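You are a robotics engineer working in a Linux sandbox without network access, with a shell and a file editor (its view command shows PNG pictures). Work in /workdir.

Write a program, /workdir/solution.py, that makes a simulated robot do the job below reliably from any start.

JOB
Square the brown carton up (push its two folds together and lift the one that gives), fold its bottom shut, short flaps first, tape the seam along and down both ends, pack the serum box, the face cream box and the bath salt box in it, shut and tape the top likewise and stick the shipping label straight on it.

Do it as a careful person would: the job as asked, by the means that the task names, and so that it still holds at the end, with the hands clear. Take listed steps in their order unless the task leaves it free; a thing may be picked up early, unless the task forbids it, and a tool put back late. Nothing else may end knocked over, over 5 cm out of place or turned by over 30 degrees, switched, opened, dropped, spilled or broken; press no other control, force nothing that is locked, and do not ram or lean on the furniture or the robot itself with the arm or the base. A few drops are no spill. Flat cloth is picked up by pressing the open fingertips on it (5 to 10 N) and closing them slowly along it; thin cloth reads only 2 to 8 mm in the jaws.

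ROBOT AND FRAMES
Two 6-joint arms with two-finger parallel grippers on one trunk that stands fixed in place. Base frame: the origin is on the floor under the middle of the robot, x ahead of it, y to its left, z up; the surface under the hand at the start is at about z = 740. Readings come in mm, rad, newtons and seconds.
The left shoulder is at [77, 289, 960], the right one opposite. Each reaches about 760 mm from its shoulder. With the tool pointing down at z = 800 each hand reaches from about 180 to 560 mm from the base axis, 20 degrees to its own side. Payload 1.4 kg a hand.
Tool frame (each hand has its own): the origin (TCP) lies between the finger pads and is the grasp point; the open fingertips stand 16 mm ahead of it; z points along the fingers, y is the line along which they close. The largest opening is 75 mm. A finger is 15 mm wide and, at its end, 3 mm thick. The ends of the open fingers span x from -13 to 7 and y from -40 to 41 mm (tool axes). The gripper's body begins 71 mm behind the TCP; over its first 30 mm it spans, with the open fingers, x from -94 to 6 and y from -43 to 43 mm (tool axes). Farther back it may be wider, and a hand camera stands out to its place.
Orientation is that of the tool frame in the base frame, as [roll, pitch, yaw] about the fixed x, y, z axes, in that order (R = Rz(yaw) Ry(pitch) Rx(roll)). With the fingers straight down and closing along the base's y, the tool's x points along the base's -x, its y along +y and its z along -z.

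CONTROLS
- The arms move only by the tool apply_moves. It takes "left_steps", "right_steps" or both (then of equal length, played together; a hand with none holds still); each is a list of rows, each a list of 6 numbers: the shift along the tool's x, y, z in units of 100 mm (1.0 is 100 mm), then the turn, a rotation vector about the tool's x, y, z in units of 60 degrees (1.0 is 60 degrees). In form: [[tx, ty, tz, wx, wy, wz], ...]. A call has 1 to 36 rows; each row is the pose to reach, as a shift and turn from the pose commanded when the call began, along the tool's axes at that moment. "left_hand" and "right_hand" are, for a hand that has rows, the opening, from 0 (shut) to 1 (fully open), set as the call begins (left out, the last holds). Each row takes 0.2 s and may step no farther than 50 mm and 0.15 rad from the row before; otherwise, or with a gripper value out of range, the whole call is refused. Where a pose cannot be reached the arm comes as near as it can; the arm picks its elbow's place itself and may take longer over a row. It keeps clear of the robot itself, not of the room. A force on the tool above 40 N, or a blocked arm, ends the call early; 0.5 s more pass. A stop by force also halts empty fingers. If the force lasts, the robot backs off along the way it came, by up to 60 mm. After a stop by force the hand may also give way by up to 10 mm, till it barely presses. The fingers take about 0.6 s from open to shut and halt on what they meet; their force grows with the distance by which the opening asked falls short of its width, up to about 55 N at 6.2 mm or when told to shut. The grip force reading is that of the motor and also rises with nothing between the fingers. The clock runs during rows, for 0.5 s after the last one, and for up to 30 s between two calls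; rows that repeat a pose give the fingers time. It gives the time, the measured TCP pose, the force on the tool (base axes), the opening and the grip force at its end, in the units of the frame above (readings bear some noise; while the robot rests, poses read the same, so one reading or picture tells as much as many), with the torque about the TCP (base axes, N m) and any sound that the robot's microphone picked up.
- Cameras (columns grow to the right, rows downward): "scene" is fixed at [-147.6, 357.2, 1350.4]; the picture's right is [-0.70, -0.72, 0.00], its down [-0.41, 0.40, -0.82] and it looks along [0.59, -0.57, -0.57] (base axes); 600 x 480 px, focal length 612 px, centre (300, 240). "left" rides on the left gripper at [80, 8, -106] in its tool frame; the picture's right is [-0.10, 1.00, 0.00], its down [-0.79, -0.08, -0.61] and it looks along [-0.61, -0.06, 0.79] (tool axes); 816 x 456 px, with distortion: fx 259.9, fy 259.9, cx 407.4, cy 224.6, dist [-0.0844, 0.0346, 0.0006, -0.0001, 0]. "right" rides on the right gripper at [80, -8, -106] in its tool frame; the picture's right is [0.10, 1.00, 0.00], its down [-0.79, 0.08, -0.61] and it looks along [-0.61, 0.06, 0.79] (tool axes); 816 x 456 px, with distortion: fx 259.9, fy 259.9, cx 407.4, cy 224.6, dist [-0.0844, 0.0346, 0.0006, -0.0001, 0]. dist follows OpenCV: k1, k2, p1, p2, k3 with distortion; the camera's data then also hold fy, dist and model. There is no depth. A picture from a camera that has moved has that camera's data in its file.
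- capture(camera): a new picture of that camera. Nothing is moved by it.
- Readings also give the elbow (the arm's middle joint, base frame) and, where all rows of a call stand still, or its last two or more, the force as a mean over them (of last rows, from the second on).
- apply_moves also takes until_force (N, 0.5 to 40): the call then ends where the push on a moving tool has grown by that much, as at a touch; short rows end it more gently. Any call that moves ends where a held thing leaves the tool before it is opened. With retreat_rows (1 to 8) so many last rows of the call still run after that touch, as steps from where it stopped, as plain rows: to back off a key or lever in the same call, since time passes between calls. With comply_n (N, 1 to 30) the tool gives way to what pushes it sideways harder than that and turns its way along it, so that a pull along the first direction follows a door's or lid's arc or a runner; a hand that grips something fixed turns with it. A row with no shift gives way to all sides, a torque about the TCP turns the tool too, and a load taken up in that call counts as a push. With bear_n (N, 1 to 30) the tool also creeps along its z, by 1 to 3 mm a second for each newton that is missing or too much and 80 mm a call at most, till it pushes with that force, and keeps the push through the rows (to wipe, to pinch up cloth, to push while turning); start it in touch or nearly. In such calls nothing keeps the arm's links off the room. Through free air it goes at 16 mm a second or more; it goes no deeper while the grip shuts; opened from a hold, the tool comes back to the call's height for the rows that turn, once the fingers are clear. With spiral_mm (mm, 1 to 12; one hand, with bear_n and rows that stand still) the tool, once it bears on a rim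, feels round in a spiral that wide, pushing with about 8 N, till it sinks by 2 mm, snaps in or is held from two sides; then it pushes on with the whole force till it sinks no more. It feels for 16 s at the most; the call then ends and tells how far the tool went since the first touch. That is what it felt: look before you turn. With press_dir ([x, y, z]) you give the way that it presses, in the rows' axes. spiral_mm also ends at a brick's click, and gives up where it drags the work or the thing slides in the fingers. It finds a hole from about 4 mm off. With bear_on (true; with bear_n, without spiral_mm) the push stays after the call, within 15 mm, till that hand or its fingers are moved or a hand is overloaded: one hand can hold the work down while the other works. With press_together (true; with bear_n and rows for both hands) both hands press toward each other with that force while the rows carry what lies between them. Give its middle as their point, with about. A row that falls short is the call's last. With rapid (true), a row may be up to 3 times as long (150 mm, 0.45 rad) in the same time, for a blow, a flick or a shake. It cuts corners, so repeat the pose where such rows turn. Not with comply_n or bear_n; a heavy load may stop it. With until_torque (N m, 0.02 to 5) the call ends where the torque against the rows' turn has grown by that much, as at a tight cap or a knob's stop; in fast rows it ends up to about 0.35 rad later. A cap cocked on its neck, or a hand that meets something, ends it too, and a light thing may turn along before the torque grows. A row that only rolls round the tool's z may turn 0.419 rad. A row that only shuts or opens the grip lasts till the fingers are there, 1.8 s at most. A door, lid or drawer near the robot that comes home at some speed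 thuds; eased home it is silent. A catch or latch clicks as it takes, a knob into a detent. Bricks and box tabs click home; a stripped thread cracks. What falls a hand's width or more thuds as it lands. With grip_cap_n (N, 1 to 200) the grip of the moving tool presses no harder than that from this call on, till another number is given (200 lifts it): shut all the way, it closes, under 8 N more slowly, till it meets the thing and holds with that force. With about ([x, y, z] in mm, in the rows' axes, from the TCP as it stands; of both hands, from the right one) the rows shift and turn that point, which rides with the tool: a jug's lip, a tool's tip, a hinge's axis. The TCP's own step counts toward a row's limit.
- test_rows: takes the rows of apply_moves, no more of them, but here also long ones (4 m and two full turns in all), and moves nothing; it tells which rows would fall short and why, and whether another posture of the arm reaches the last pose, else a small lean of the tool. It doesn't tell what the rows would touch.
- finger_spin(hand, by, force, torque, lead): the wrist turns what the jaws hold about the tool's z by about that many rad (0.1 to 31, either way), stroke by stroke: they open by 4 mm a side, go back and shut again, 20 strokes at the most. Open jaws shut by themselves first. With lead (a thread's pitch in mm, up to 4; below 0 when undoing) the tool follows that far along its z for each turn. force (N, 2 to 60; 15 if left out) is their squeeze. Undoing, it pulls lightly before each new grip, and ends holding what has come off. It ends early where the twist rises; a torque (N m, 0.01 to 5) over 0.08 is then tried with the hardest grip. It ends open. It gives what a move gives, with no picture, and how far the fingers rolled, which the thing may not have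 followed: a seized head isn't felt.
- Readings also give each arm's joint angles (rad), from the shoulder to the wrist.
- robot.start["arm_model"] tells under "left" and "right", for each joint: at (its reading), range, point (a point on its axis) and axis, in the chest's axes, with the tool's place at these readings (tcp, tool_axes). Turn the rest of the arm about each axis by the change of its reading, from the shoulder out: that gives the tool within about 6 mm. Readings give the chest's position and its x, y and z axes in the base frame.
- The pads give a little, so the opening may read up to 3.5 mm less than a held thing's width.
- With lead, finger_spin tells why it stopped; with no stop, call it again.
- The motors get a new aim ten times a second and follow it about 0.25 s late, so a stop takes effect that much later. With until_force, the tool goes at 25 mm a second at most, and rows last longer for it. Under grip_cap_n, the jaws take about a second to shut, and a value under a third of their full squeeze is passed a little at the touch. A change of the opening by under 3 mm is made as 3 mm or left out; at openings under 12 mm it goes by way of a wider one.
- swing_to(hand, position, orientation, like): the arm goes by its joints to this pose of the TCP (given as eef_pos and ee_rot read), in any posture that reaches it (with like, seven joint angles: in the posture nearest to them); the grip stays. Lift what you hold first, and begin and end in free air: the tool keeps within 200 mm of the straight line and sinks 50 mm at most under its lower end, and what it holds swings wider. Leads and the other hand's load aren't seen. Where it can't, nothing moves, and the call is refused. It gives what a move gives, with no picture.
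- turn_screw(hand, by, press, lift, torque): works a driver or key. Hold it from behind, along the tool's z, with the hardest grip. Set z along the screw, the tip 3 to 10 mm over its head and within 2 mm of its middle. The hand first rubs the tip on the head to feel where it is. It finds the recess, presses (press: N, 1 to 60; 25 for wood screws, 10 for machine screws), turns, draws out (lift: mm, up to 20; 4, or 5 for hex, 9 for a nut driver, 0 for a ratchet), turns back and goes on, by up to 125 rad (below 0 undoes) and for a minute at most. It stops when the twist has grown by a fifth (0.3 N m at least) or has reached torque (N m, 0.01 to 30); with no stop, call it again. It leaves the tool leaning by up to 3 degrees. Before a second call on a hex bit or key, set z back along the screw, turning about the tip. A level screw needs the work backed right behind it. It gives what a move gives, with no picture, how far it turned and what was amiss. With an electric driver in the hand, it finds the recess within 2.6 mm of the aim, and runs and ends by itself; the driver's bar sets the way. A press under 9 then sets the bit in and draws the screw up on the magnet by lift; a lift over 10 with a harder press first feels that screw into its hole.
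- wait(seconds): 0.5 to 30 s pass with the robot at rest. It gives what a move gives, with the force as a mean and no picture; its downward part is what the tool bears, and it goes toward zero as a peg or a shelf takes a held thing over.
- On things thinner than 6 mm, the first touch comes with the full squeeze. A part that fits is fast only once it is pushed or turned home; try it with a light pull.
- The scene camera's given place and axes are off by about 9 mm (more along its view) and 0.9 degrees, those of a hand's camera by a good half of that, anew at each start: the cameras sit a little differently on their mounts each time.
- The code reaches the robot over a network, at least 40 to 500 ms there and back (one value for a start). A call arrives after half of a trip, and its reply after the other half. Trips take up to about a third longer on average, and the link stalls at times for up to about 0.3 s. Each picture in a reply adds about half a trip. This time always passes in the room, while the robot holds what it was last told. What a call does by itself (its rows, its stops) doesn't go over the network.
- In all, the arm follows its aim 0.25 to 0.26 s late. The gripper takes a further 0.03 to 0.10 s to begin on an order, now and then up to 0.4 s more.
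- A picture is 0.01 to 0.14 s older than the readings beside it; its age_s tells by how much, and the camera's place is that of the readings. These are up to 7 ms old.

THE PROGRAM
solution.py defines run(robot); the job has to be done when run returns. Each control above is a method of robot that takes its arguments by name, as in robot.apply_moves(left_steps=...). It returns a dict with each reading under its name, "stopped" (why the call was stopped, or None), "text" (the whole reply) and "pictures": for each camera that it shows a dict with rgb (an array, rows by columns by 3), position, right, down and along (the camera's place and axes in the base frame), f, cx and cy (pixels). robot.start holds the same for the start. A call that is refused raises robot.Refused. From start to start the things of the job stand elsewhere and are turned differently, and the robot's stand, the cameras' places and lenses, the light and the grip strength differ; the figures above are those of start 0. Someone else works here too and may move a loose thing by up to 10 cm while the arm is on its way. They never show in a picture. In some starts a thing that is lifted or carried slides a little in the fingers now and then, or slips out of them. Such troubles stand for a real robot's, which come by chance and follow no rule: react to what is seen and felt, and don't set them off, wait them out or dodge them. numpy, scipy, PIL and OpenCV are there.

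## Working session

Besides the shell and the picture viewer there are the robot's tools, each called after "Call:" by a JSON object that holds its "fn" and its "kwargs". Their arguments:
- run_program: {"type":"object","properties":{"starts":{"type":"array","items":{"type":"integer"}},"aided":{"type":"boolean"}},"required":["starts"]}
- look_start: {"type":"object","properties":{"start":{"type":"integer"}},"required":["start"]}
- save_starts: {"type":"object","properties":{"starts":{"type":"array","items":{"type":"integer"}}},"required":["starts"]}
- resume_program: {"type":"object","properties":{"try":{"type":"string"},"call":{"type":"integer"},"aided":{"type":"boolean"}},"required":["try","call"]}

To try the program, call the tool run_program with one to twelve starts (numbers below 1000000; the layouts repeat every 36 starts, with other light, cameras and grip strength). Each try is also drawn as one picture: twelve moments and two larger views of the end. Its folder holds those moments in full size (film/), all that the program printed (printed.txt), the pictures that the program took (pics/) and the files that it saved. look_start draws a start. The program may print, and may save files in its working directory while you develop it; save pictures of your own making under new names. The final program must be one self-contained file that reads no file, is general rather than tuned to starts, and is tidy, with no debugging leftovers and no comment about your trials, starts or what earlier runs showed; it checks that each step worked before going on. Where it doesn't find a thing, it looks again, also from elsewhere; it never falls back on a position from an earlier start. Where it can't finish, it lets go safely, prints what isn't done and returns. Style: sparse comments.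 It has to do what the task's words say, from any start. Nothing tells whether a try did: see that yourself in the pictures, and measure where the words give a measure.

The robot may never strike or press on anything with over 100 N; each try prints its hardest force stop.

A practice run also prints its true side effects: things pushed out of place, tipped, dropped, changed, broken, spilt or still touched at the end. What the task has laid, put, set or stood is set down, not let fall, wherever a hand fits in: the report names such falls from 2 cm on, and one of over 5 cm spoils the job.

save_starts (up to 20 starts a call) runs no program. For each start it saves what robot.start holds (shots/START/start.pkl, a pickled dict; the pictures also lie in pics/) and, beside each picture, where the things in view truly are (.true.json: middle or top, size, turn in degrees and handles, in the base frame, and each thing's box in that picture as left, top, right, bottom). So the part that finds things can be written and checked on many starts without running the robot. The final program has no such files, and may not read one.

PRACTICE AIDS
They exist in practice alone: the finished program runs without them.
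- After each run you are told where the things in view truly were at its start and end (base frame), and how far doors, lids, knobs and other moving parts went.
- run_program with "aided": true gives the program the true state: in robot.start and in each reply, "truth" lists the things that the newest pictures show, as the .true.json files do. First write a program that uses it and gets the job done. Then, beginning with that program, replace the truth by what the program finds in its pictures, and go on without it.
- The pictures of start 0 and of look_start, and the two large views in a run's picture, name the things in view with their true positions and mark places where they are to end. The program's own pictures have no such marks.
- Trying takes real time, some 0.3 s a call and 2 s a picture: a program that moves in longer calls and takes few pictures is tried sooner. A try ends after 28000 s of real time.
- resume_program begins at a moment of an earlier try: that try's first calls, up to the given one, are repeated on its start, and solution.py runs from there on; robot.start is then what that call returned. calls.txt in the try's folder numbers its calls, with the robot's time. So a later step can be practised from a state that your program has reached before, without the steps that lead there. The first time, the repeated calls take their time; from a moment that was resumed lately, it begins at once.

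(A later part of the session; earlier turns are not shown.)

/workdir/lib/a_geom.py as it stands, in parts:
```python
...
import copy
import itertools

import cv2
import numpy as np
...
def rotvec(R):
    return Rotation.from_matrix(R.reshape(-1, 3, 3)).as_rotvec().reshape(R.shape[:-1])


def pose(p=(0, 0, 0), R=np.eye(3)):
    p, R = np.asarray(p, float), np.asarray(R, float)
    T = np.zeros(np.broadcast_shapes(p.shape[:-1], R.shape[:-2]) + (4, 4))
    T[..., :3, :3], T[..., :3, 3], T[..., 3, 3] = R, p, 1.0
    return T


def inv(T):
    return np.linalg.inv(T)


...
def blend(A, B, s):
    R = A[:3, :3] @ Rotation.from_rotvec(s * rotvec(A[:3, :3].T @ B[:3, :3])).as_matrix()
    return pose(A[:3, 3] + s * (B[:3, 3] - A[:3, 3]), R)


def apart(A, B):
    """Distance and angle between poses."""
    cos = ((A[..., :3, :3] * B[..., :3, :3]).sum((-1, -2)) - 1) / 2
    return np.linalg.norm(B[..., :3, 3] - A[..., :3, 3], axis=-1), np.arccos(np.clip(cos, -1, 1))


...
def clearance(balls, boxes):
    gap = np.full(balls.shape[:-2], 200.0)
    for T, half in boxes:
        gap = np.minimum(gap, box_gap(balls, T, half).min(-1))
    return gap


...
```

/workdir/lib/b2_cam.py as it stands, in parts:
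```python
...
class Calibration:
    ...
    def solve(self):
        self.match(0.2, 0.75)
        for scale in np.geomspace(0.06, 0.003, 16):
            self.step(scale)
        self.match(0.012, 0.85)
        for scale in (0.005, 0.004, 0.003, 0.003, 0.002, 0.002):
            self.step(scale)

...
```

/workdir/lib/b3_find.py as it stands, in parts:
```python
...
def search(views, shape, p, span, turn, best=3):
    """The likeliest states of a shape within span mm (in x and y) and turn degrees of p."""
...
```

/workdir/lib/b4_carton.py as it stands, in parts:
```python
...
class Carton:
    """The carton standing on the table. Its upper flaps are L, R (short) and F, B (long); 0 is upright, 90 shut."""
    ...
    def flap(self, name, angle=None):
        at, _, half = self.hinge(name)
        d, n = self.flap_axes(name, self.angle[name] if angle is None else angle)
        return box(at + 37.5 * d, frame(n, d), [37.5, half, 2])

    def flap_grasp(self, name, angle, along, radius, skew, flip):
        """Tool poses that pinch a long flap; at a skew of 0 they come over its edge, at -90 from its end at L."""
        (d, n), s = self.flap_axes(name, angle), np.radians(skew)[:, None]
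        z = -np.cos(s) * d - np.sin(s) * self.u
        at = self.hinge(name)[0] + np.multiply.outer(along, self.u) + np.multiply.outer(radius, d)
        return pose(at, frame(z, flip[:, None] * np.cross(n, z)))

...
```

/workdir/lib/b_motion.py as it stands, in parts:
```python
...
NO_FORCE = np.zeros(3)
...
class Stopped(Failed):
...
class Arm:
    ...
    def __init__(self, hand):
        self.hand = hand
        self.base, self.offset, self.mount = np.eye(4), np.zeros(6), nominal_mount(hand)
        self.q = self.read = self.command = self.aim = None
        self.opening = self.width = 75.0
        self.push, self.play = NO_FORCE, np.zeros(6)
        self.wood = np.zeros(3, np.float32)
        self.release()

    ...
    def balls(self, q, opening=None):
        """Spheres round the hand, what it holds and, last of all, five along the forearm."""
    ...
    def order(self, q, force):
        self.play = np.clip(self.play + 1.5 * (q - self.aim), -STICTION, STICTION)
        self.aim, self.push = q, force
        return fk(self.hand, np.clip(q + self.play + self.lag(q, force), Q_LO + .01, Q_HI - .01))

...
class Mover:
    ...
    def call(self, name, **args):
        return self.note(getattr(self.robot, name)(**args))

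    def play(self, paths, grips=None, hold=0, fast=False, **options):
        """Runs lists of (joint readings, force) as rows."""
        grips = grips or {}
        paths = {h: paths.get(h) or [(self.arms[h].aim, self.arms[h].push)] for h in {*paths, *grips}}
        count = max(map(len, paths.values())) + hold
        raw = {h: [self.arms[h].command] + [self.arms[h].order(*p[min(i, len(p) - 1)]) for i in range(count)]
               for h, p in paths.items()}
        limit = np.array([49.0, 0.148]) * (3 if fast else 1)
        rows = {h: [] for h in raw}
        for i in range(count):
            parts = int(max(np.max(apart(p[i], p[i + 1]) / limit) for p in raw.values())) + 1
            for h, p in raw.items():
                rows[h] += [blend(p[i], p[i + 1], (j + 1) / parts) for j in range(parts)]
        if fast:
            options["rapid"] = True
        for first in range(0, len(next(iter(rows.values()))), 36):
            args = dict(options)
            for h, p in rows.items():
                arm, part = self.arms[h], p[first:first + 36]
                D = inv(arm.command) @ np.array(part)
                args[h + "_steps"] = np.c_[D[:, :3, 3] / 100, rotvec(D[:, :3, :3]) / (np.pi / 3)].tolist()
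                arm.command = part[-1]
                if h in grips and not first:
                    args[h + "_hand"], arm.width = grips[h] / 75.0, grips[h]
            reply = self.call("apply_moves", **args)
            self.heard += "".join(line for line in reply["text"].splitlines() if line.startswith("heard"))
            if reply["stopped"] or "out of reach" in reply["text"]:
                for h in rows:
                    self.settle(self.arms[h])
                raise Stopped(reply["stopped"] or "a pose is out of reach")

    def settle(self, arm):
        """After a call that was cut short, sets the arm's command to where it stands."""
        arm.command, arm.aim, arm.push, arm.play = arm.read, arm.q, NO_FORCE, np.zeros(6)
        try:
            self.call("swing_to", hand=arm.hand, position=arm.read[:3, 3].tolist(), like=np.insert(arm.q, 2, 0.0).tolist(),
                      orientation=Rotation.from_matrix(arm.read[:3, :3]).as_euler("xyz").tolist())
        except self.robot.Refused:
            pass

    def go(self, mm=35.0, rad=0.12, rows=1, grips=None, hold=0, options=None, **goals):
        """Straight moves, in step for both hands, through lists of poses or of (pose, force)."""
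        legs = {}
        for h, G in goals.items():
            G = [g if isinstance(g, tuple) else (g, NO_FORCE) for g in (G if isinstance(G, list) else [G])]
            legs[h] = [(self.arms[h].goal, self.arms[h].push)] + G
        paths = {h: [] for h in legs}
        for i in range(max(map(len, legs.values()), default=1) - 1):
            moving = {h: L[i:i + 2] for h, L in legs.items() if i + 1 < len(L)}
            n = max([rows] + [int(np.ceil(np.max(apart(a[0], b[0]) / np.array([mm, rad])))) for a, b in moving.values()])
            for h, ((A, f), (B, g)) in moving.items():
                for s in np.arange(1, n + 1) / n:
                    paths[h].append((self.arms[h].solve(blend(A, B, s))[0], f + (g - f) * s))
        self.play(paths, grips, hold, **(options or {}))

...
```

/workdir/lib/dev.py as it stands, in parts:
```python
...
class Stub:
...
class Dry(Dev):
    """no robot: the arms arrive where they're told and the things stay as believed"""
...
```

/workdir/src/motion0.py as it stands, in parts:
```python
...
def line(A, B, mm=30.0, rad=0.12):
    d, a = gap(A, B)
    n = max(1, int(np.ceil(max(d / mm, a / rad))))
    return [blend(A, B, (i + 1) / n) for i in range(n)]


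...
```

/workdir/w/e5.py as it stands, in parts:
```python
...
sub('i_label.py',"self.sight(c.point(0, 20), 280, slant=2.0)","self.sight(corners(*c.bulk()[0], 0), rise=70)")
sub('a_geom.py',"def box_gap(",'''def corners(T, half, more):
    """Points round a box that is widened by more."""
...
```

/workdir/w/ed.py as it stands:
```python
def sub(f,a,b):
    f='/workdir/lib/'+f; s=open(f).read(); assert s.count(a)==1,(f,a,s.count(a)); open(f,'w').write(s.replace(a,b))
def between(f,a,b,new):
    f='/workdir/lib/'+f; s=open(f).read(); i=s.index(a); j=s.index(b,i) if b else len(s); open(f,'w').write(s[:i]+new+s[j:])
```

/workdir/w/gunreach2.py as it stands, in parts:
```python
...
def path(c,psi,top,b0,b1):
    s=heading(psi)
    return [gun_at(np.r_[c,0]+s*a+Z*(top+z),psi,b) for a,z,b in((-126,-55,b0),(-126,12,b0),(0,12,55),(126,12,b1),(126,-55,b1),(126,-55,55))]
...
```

View /workdir/w/a.png

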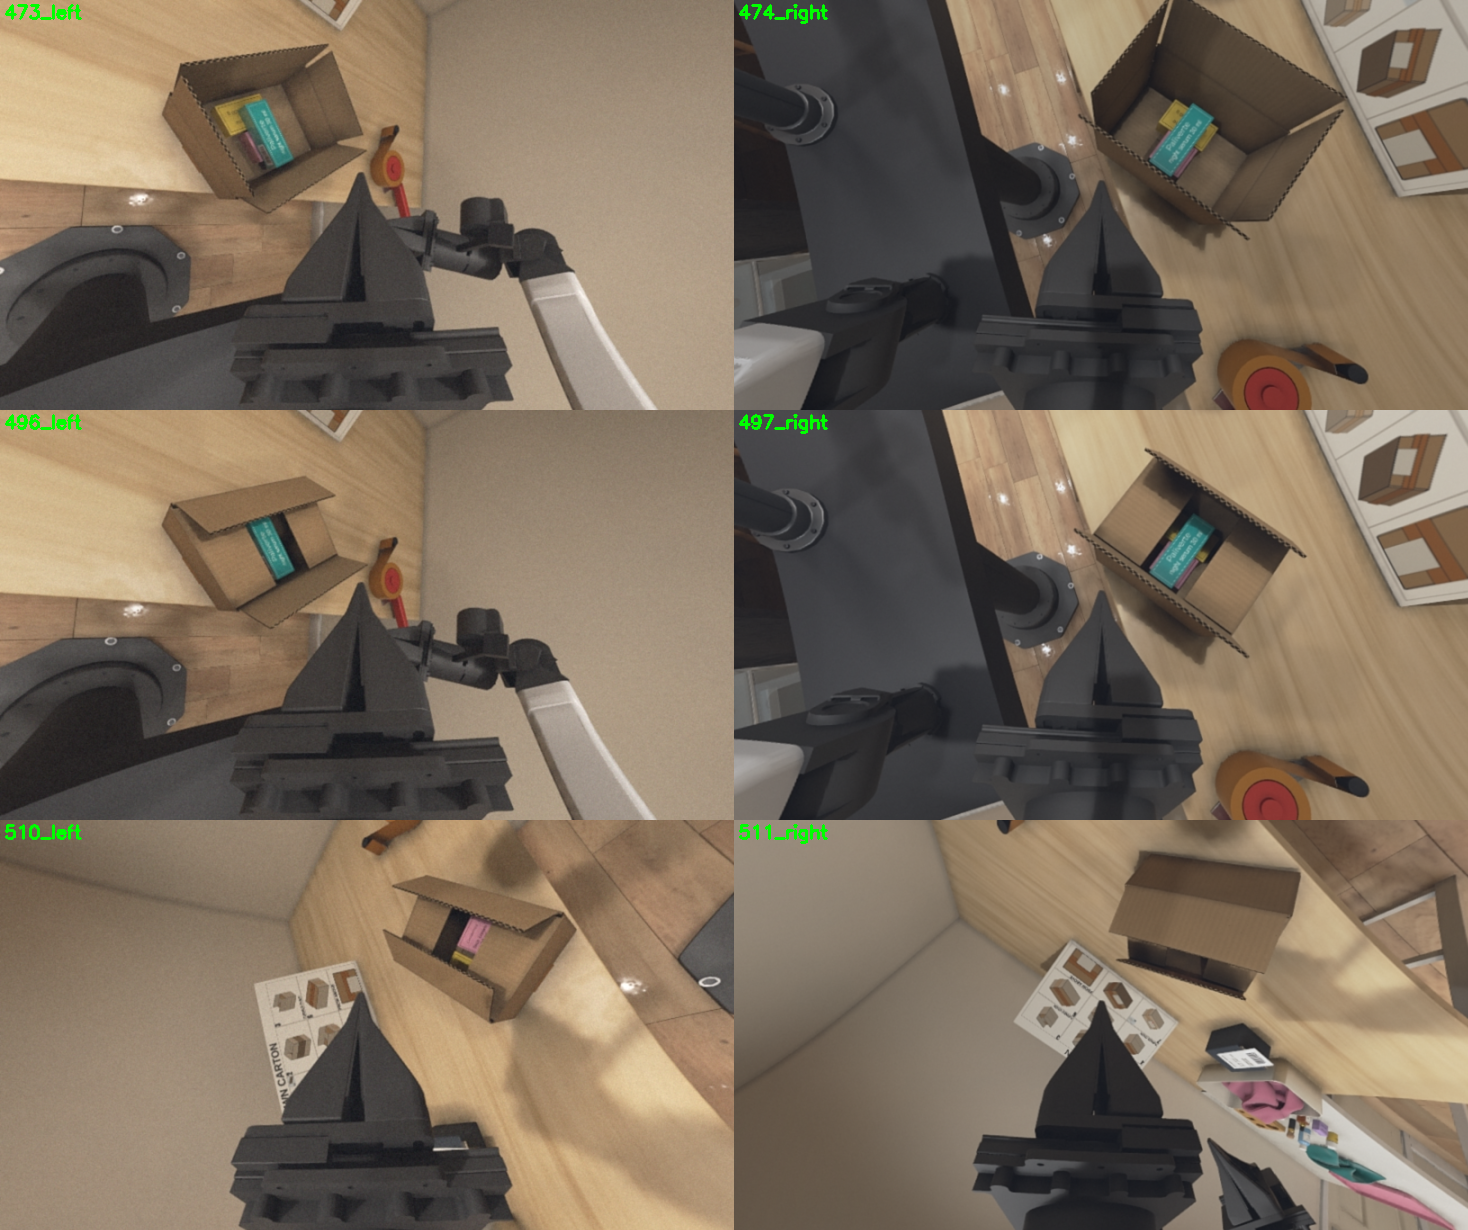

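```bash
cd /workdir/w; cat > t_long3.py <<'E'
import sys; sys.path.insert(0,'/workdir/lib')
from dev import *
j=Dry(Stub())
for st in ((460,-205,-57),(460,-205,-52),(470,-225,-54),(448,-243,-56),(428,-275,-60)):
  for rim in (843,917):
    for name,other in (('B',-12),('F',42),('F',-8),('B',42)):
        c=Carton(np.array(st,float),rim,L=90,R=90,**{name:-8,'F' if name=='B' else 'B':other}); o=''
        for tilt in (0,8,15,22,30):
            best=None
            for flip in (1,-1):
                T=np.stack([c.flap_grasp(name,a,np.array([-103.]),np.array([61.]),np.array([tilt-90.]),np.array([flip])) for a in (-8,20,45,65,82)],1)
                T=np.concatenate([T[:,:1]@pose([0,0,-50]),T],1)[0]
                q,r=j.left.solve(T); B=j.left.balls(q,4.0)
                g=clearance(B,[c.flap('F' if name=='B' else 'B')]).min(); t=clearance(B[:,:-3],TRUNK).min()
                if best is None or r.min()>best[0]: best=(r.min(),r.argmin(),g,t,r[-1])
            o+=f' | {best[0]:5.2f}@{best[1]} g{best[2]:3.0f} t{best[3]:3.0f}'
        print(st,rim,name,f'{other:3d}',o)
E
python t_long3.py
```

```text
(460, -205, -57) 843 B -12  | -0.04@5 g 38 t 64 |  0.01@5 g 25 t 53 |  0.07@5 g 13 t 45 |  0.14@5 g  2 t 40 |  0.24@5 g  2 t 36
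(460, -205, -57) 843 F  42  | -0.01@5 g 27 t 16 |  0.06@5 g 20 t 50 |  0.15@5 g 15 t 75 |  0.24@5 g  9 t 71 |  0.36@5 g  9 t 69
(460, -205, -57) 843 F  -8  | -0.01@5 g 38 t 16 |  0.06@5 g 25 t 50 |  0.15@5 g 13 t 75 |  0.24@5 g  0 t 71 |  0.36@5 g -1 t 69
(460, -205, -57) 843 B  42  | -0.04@5 g 27 t 64 |  0.01@5 g 20 t 53 |  0.07@5 g 15 t 45 |  0.14@5 g  9 t 40 |  0.24@5 g  9 t 36
(460, -205, -57) 917 B -12  |  0.16@5 g 38 t 68 |  0.22@5 g 25 t 59 |  0.27@5 g 13 t 54 |  0.34@5 g  2 t 50 |  0.43@5 g  2 t 49
(460, -205, -57) 917 F  42  |  0.19@5 g 27 t 82 |  0.26@5 g 20 t 83 |  0.34@5 g 15 t 83 |  0.42@5 g  9 t 90 |  0.54@5 g  9 t104
(460, -205, -57) 917 F  -8  |  0.19@5 g 38 t 82 |  0.26@5 g 25 t 83 |  0.34@5 g 13 t 83 |  0.42@5 g  0 t 90 |  0.54@5 g -1 t104
(460, -205, -57) 917 B  42  |  0.16@5 g 27 t 68 |  0.22@5 g 20 t 59 |  0.27@5 g 15 t 54 |  0.34@5 g  9 t 50 |  0.43@5 g  9 t 49
(460, -205, -52) 843 B -12  | -0.04@5 g 38 t 50 |  0.03@5 g 25 t 40 |  0.10@5 g 13 t 34 |  0.18@5 g  2 t 30 |  0.29@5 g  2 t 28
(460, -205, -52) 843 F  42  | -0.03@5 g 27 t  8 |  0.03@5 g 20 t 46 |  0.10@5 g 15 t 59 |  0.19@5 g  9 t 54 |  0.30@5 g  9 t 53
(460, -205, -52) 843 F  -8  | -0.03@5 g 38 t  8 |  0.03@5 g 25 t 46 |  0.10@5 g 13 t 59 |  0.19@5 g  0 t 54 |  0.30@5 g -1 t 53
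(460, -205, -52) 843 B  42  | -0.04@5 g 27 t 50 |  0.03@5 g 20 t 40 |  0.10@5 g 15 t 34 |  0.18@5 g  9 t 30 |  0.29@5 g  9 t 28
(460, -205, -52) 917 B -12  |  0.17@5 g 38 t 55 |  0.23@5 g 25 t 48 |  0.30@5 g 13 t 44 |  0.37@5 g  2 t 42 |  0.47@5 g  2 t 43
(460, -205, -52) 917 F  42  |  0.17@5 g 27 t 74 |  0.24@5 g 20 t 67 |  0.30@5 g 15 t 68 |  0.38@5 g  9 t 77 |  0.48@5 g  9 t 93
(460, -205, -52) 917 F  -8  |  0.17@5 g 38 t 74 |  0.24@5 g 25 t 67 |  0.30@5 g 13 t 68 |  0.38@5 g  0 t 77 |  0.48@5 g -1 t 93
(460, -205, -52) 917 B  42  |  0.17@5 g 27 t 55 |  0.23@5 g 20 t 48 |  0.30@5 g 15 t 44 |  0.37@5 g  9 t 42 |  0.47@5 g  9 t 43
(470, -225, -54) 843 B -12  |  0.04@5 g 38 t 64 |  0.10@5 g 25 t 55 |  0.16@5 g 13 t 48 |  0.24@5 g  2 t 44 |  0.34@5 g  2 t 41
(470, -225, -54) 843 F  42  |  0.05@5 g 27 t 17 |  0.12@5 g 20 t 52 |  0.19@5 g 15 t 75 |  0.27@5 g  9 t 71 |  0.39@5 g  9 t 69
(470, -225, -54) 843 F  -8  |  0.05@5 g 38 t 17 |  0.12@5 g 25 t 52 |  0.19@5 g 13 t 75 |  0.27@5 g  0 t 71 |  0.39@5 g -1 t 69
(470, -225, -54) 843 B  42  |  0.04@5 g 27 t 64 |  0.10@5 g 20 t 55 |  0.16@5 g 15 t 48 |  0.24@5 g  9 t 44 |  0.34@5 g  9 t 41
(470, -225, -54) 917 B -12  |  0.23@5 g 38 t 70 |  0.29@5 g 25 t 62 |  0.35@5 g 13 t 57 |  0.42@5 g  2 t 54 |  0.52@5 g  2 t 54
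(470, -225, -54) 917 F  42  |  0.24@5 g 27 t 82 |  0.30@5 g 20 t 83 |  0.37@5 g 15 t 83 |  0.45@5 g  9 t 90 |  0.56@5 g  9 t104
(470, -225, -54) 917 F  -8  |  0.24@5 g 38 t 82 |  0.30@5 g 25 t 83 |  0.37@5 g 13 t 83 |  0.45@5 g  0 t 90 |  0.56@5 g -1 t104
(470, -225, -54) 917 B  42  |  0.23@5 g 27 t 70 |  0.29@5 g 20 t 62 |  0.35@5 g 15 t 57 |  0.42@5 g  9 t 54 |  0.52@5 g  9 t 54
(448, -243, -56) 843 B -12  |  0.04@5 g 38 t 53 |  0.10@5 g 25 t 43 |  0.17@5 g 13 t 36 |  0.25@5 g  2 t 30 |  0.35@5 g  2 t 26
(448, -243, -56) 843 F  42  |  0.05@5 g 27 t 10 |  0.12@5 g 20 t 47 |  0.19@5 g 15 t 60 |  0.27@5 g  9 t 55 |  0.39@5 g  9 t 54
(448, -243, -56) 843 F  -8  |  0.05@5 g 38 t 10 |  0.12@5 g 25 t 47 |  0.19@5 g 13 t 60 |  0.27@5 g  0 t 55 |  0.39@5 g -1 t 54
(448, -243, -56) 843 B  42  |  0.04@5 g 27 t 53 |  0.10@5 g 20 t 43 |  0.17@5 g 15 t 36 |  0.25@5 g  9 t 30 |  0.35@5 g  9 t 26
(448, -243, -56) 917 B -12  |  0.23@5 g 38 t 59 |  0.29@5 g 25 t 50 |  0.35@5 g 13 t 45 |  0.43@5 g  2 t 42 |  0.53@5 g  2 t 41
(448, -243, -56) 917 F  42  |  0.24@5 g 27 t 74 |  0.31@5 g 20 t 68 |  0.37@5 g 15 t 69 |  0.45@5 g  9 t 78 |  0.56@5 g  9 t 94
(448, -243, -56) 917 F  -8  |  0.24@5 g 38 t 74 |  0.31@5 g 25 t 68 |  0.37@5 g 13 t 69 |  0.45@5 g  0 t 78 |  0.56@5 g -1 t 94
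(448, -243, -56) 917 B  42  |  0.23@5 g 27 t 59 |  0.29@5 g 20 t 50 |  0.35@5 g 15 t 45 |  0.43@5 g  9 t 42 |  0.53@5 g  9 t 41
(428, -275, -60) 843 B -12  |  0.09@5 g 38 t 49 |  0.15@5 g 25 t 38 |  0.21@5 g 13 t 30 |  0.29@5 g  2 t 24 |  0.39@5 g  2 t 18
(428, -275, -60) 843 F  42  |  0.11@5 g 27 t  9 |  0.18@5 g 20 t 46 |  0.25@5 g 15 t 54 |  0.34@5 g  9 t 50 |  0.45@5 g  9 t 48
(428, -275, -60) 843 F  -8  |  0.11@5 g 38 t  9 |  0.18@5 g 25 t 46 |  0.25@5 g 13 t 54 |  0.34@5 g  0 t 50 |  0.45@5 g -1 t 48
(428, -275, -60) 843 B  42  |  0.09@5 g 27 t 49 |  0.15@5 g 20 t 38 |  0.21@5 g 15 t 30 |  0.29@5 g  9 t 24 |  0.39@5 g  9 t 18
(428, -275, -60) 917 B -12  |  0.28@5 g 38 t 56 |  0.33@5 g 25 t 46 |  0.39@5 g 13 t 40 |  0.46@5 g  2 t 36 |  0.56@5 g  2 t 35
(428, -275, -60) 917 F  42  |  0.29@5 g 27 t 68 |  0.35@5 g 20 t 62 |  0.42@5 g 15 t 64 |  0.50@5 g  9 t 73 |  0.61@5 g  9 t 90
(428, -275, -60) 917 F  -8  |  0.29@5 g 38 t 68 |  0.35@5 g 25 t 62 |  0.42@5 g 13 t 64 |  0.50@5 g  0 t 73 |  0.61@5 g -1 t 90
(428, -275, -60) 917 B  42  |  0.28@5 g 27 t 56 |  0.33@5 g 20 t 46 |  0.39@5 g 15 t 40 |  0.46@5 g  9 t 36 |  0.56@5 g  9 t 35
```

```bash
cd /workdir/w; cat ed.py; cat > e8.py <<'E'
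from ed import *
between('b_motion.py','    def play(self, paths','    def go(self','''    def play(self, paths, grips=None, hold=0, fast=False, **options):
        """Runs lists of (joint readings, force) as rows."""
        grips = grips or {}
        paths = {h: paths.get(h) or [(self.arms[h].aim, self.arms[h].push)] for h in {*paths, *grips}}
        count = max(map(len, paths.values())) + hold
        keys = {h: [self.arms[h].order(*p[min(i, len(p) - 1)]) for i in range(count)] for h, p in paths.items()}
        for h, width in grips.items():
            self.arms[h].width, self.arms[h].gripping = width, False
            options[h + "_hand"] = width / 75.0
        if fast:
            options["rapid"] = True
        rows, resumes = self.rows(keys, fast), 4
        while rows:
            steps = {}
            for h, p in rows.items():
                D = inv(self.arms[h].command) @ np.array(p[:36])
                steps[h + "_steps"] = np.c_[D[:, :3, 3] / 100, rotvec(D[:, :3, :3]) / (np.pi / 3)].tolist()
                self.arms[h].command = p[:36][-1]
            reply = self.call("apply_moves", **steps, **options)
            self.heard += "".join(line for line in reply["text"].splitlines() if line.startswith("heard"))
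            if not reply["stopped"] and "out of reach" not in reply["text"]:
                rows = {h: p[36:] for h, p in rows.items() if p[36:]}
                continue
            # A stop resets the commands of both arms. A hand that only touched a thing may also be said to have lost it.
            lost = re.search(r"row (\\d+) \\((\\w+) hand\\): the held thing", reply["stopped"] or "")
            if not (lost and resumes) or self.arms[lost[2]].gripping:
                self.settle()
                raise Stopped(reply["stopped"] or "a pose is out of reach")
            left = {h: p[min(int(lost[1]), len(p)) - 1:] for h, p in rows.items()}
            keys = {h: left.get(h) or [arm.command] * len(next(iter(left.values()))) for h, arm in self.arms.items()}
            self.resync()
            rows, resumes = self.rows({h: [blend(self.arms[h].command, p[0], 0.5)] + p for h, p in keys.items()}, fast), resumes - 1

    def rows(self, keys, fast):
        """The commands that lead through the keys in steps that are allowed."""
        limit = np.array([49.0, 0.148]) * (3 if fast else 1)
        legs = {h: list(zip([self.arms[h].command] + p, p)) for h, p in keys.items()}
        parts = np.max([[np.max(apart(*leg) / limit) for leg in p] for p in legs.values()], 0).astype(int) + 1
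        return {h: [blend(*leg, (j + 1) / n) for leg, n in zip(p, parts) for j in range(n)] for h, p in legs.items()}

    def resync(self):
        """Sets the arms' commands to where they stand."""
        for arm in self.arms.values():
            arm.command = arm.read
            with contextlib.suppress(self.robot.Refused):
                self.call("swing_to", hand=arm.hand, position=arm.read[:3, 3].tolist(), like=np.insert(arm.q, 2, 0.0).tolist(),
                          orientation=Rotation.from_matrix(arm.read[:3, :3]).as_euler("xyz").tolist())

    def settle(self):
        self.resync()
        for arm in self.arms.values():
            arm.aim, arm.push, arm.play = arm.q, NO_FORCE, np.zeros(6)

    def grip(self, hand, force, hold, **goal):
        self.go(grips={hand: 0}, hold=hold, options=dict(grip_cap_n=force), **goal)
        self.arms[hand].gripping = True
        return self.arms[hand].opening

    def ungrip(self, hand, opening, hold, **goal):
        self.go(grips={hand: opening}, hold=hold, options=dict(grip_cap_n=200), **goal)

''')
sub('b_motion.py','self.push, self.play = NO_FORCE, np.zeros(6)\n        self.wood','self.push, self.play, self.gripping = NO_FORCE, np.zeros(6), False\n        self.wood')
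sub('a_geom.py','import itertools\n','import itertools\nimport re\n')
E
python e8.py; cd ../lib; grep -n "grip_cap_n\|grips={hand: 0}\|grips=dict(right=0)\|grips=dict(left=0)" *.py
```

```text
def sub(f,a,b):
    f='/workdir/lib/'+f; s=open(f).read(); assert s.count(a)==1,(f,a,s.count(a)); open(f,'w').write(s.replace(a,b))
def between(f,a,b,new):
    f='/workdir/lib/'+f; s=open(f).read(); i=s.index(a); j=s.index(b,i) if b else len(s); open(f,'w').write(s[:i]+new+s[j:])
b5_look.py:164:                    self.go(mm=15, rows=3, grips=grips, options=dict(grip_cap_n=200), **goals)
b_motion.py:246:        self.go(grips={hand: 0}, hold=hold, options=dict(grip_cap_n=force), **goal)
b_motion.py:251:        self.go(grips={hand: opening}, hold=hold, options=dict(grip_cap_n=200), **goal)
c_flaps.py:26:        self.go(grips={hand: 0}, hold=4, options=dict(grip_cap_n=25))
c_flaps.py:30:        self.go(grips={hand: 36}, hold=2, options=dict(grip_cap_n=200))
c_flaps.py:92:                self.go(grips=dict.fromkeys(HANDS, 17), hold=5, options=dict(grip_cap_n=200), **{FOLDER[k]: (T[-1], -2 * Z) for k, T in paths.items()})
c_flaps.py:115:        self.go(grips=dict(left=0), hold=3, options=dict(grip_cap_n=45))
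c_flaps.py:123:        self.go(grips=dict(left=24), hold=1, options=dict(grip_cap_n=200), left=T[-3])
d_tape.py:66:        self.go(grips=dict(right=0), hold=3, options=dict(grip_cap_n=200))
d_tape.py:158:        self.go(grips=dict(left=0), left=shifted(press, 22 * Z))
f_turn.py:57:        self.go(rows=3, hold=1, grips=dict(right=0), options=dict(grip_cap_n=30), right=T[1:3])
f_turn.py:62:        self.go(grips=dict(right=40), hold=3, options=dict(grip_cap_n=200), right=T[-1])
g_pack.py:101:        self.go(grips={hand: 0}, hold=6, options=dict(grip_cap_n=12))
g_pack.py:119:        self.go(grips={hand: gape(name, spare)}, hold=3, options=dict(grip_cap_n=200), **{hand: path[-1]})
i_label.py:35:        self.go(grips=dict(left=0), hold=3, options=dict(grip_cap_n=200))
```

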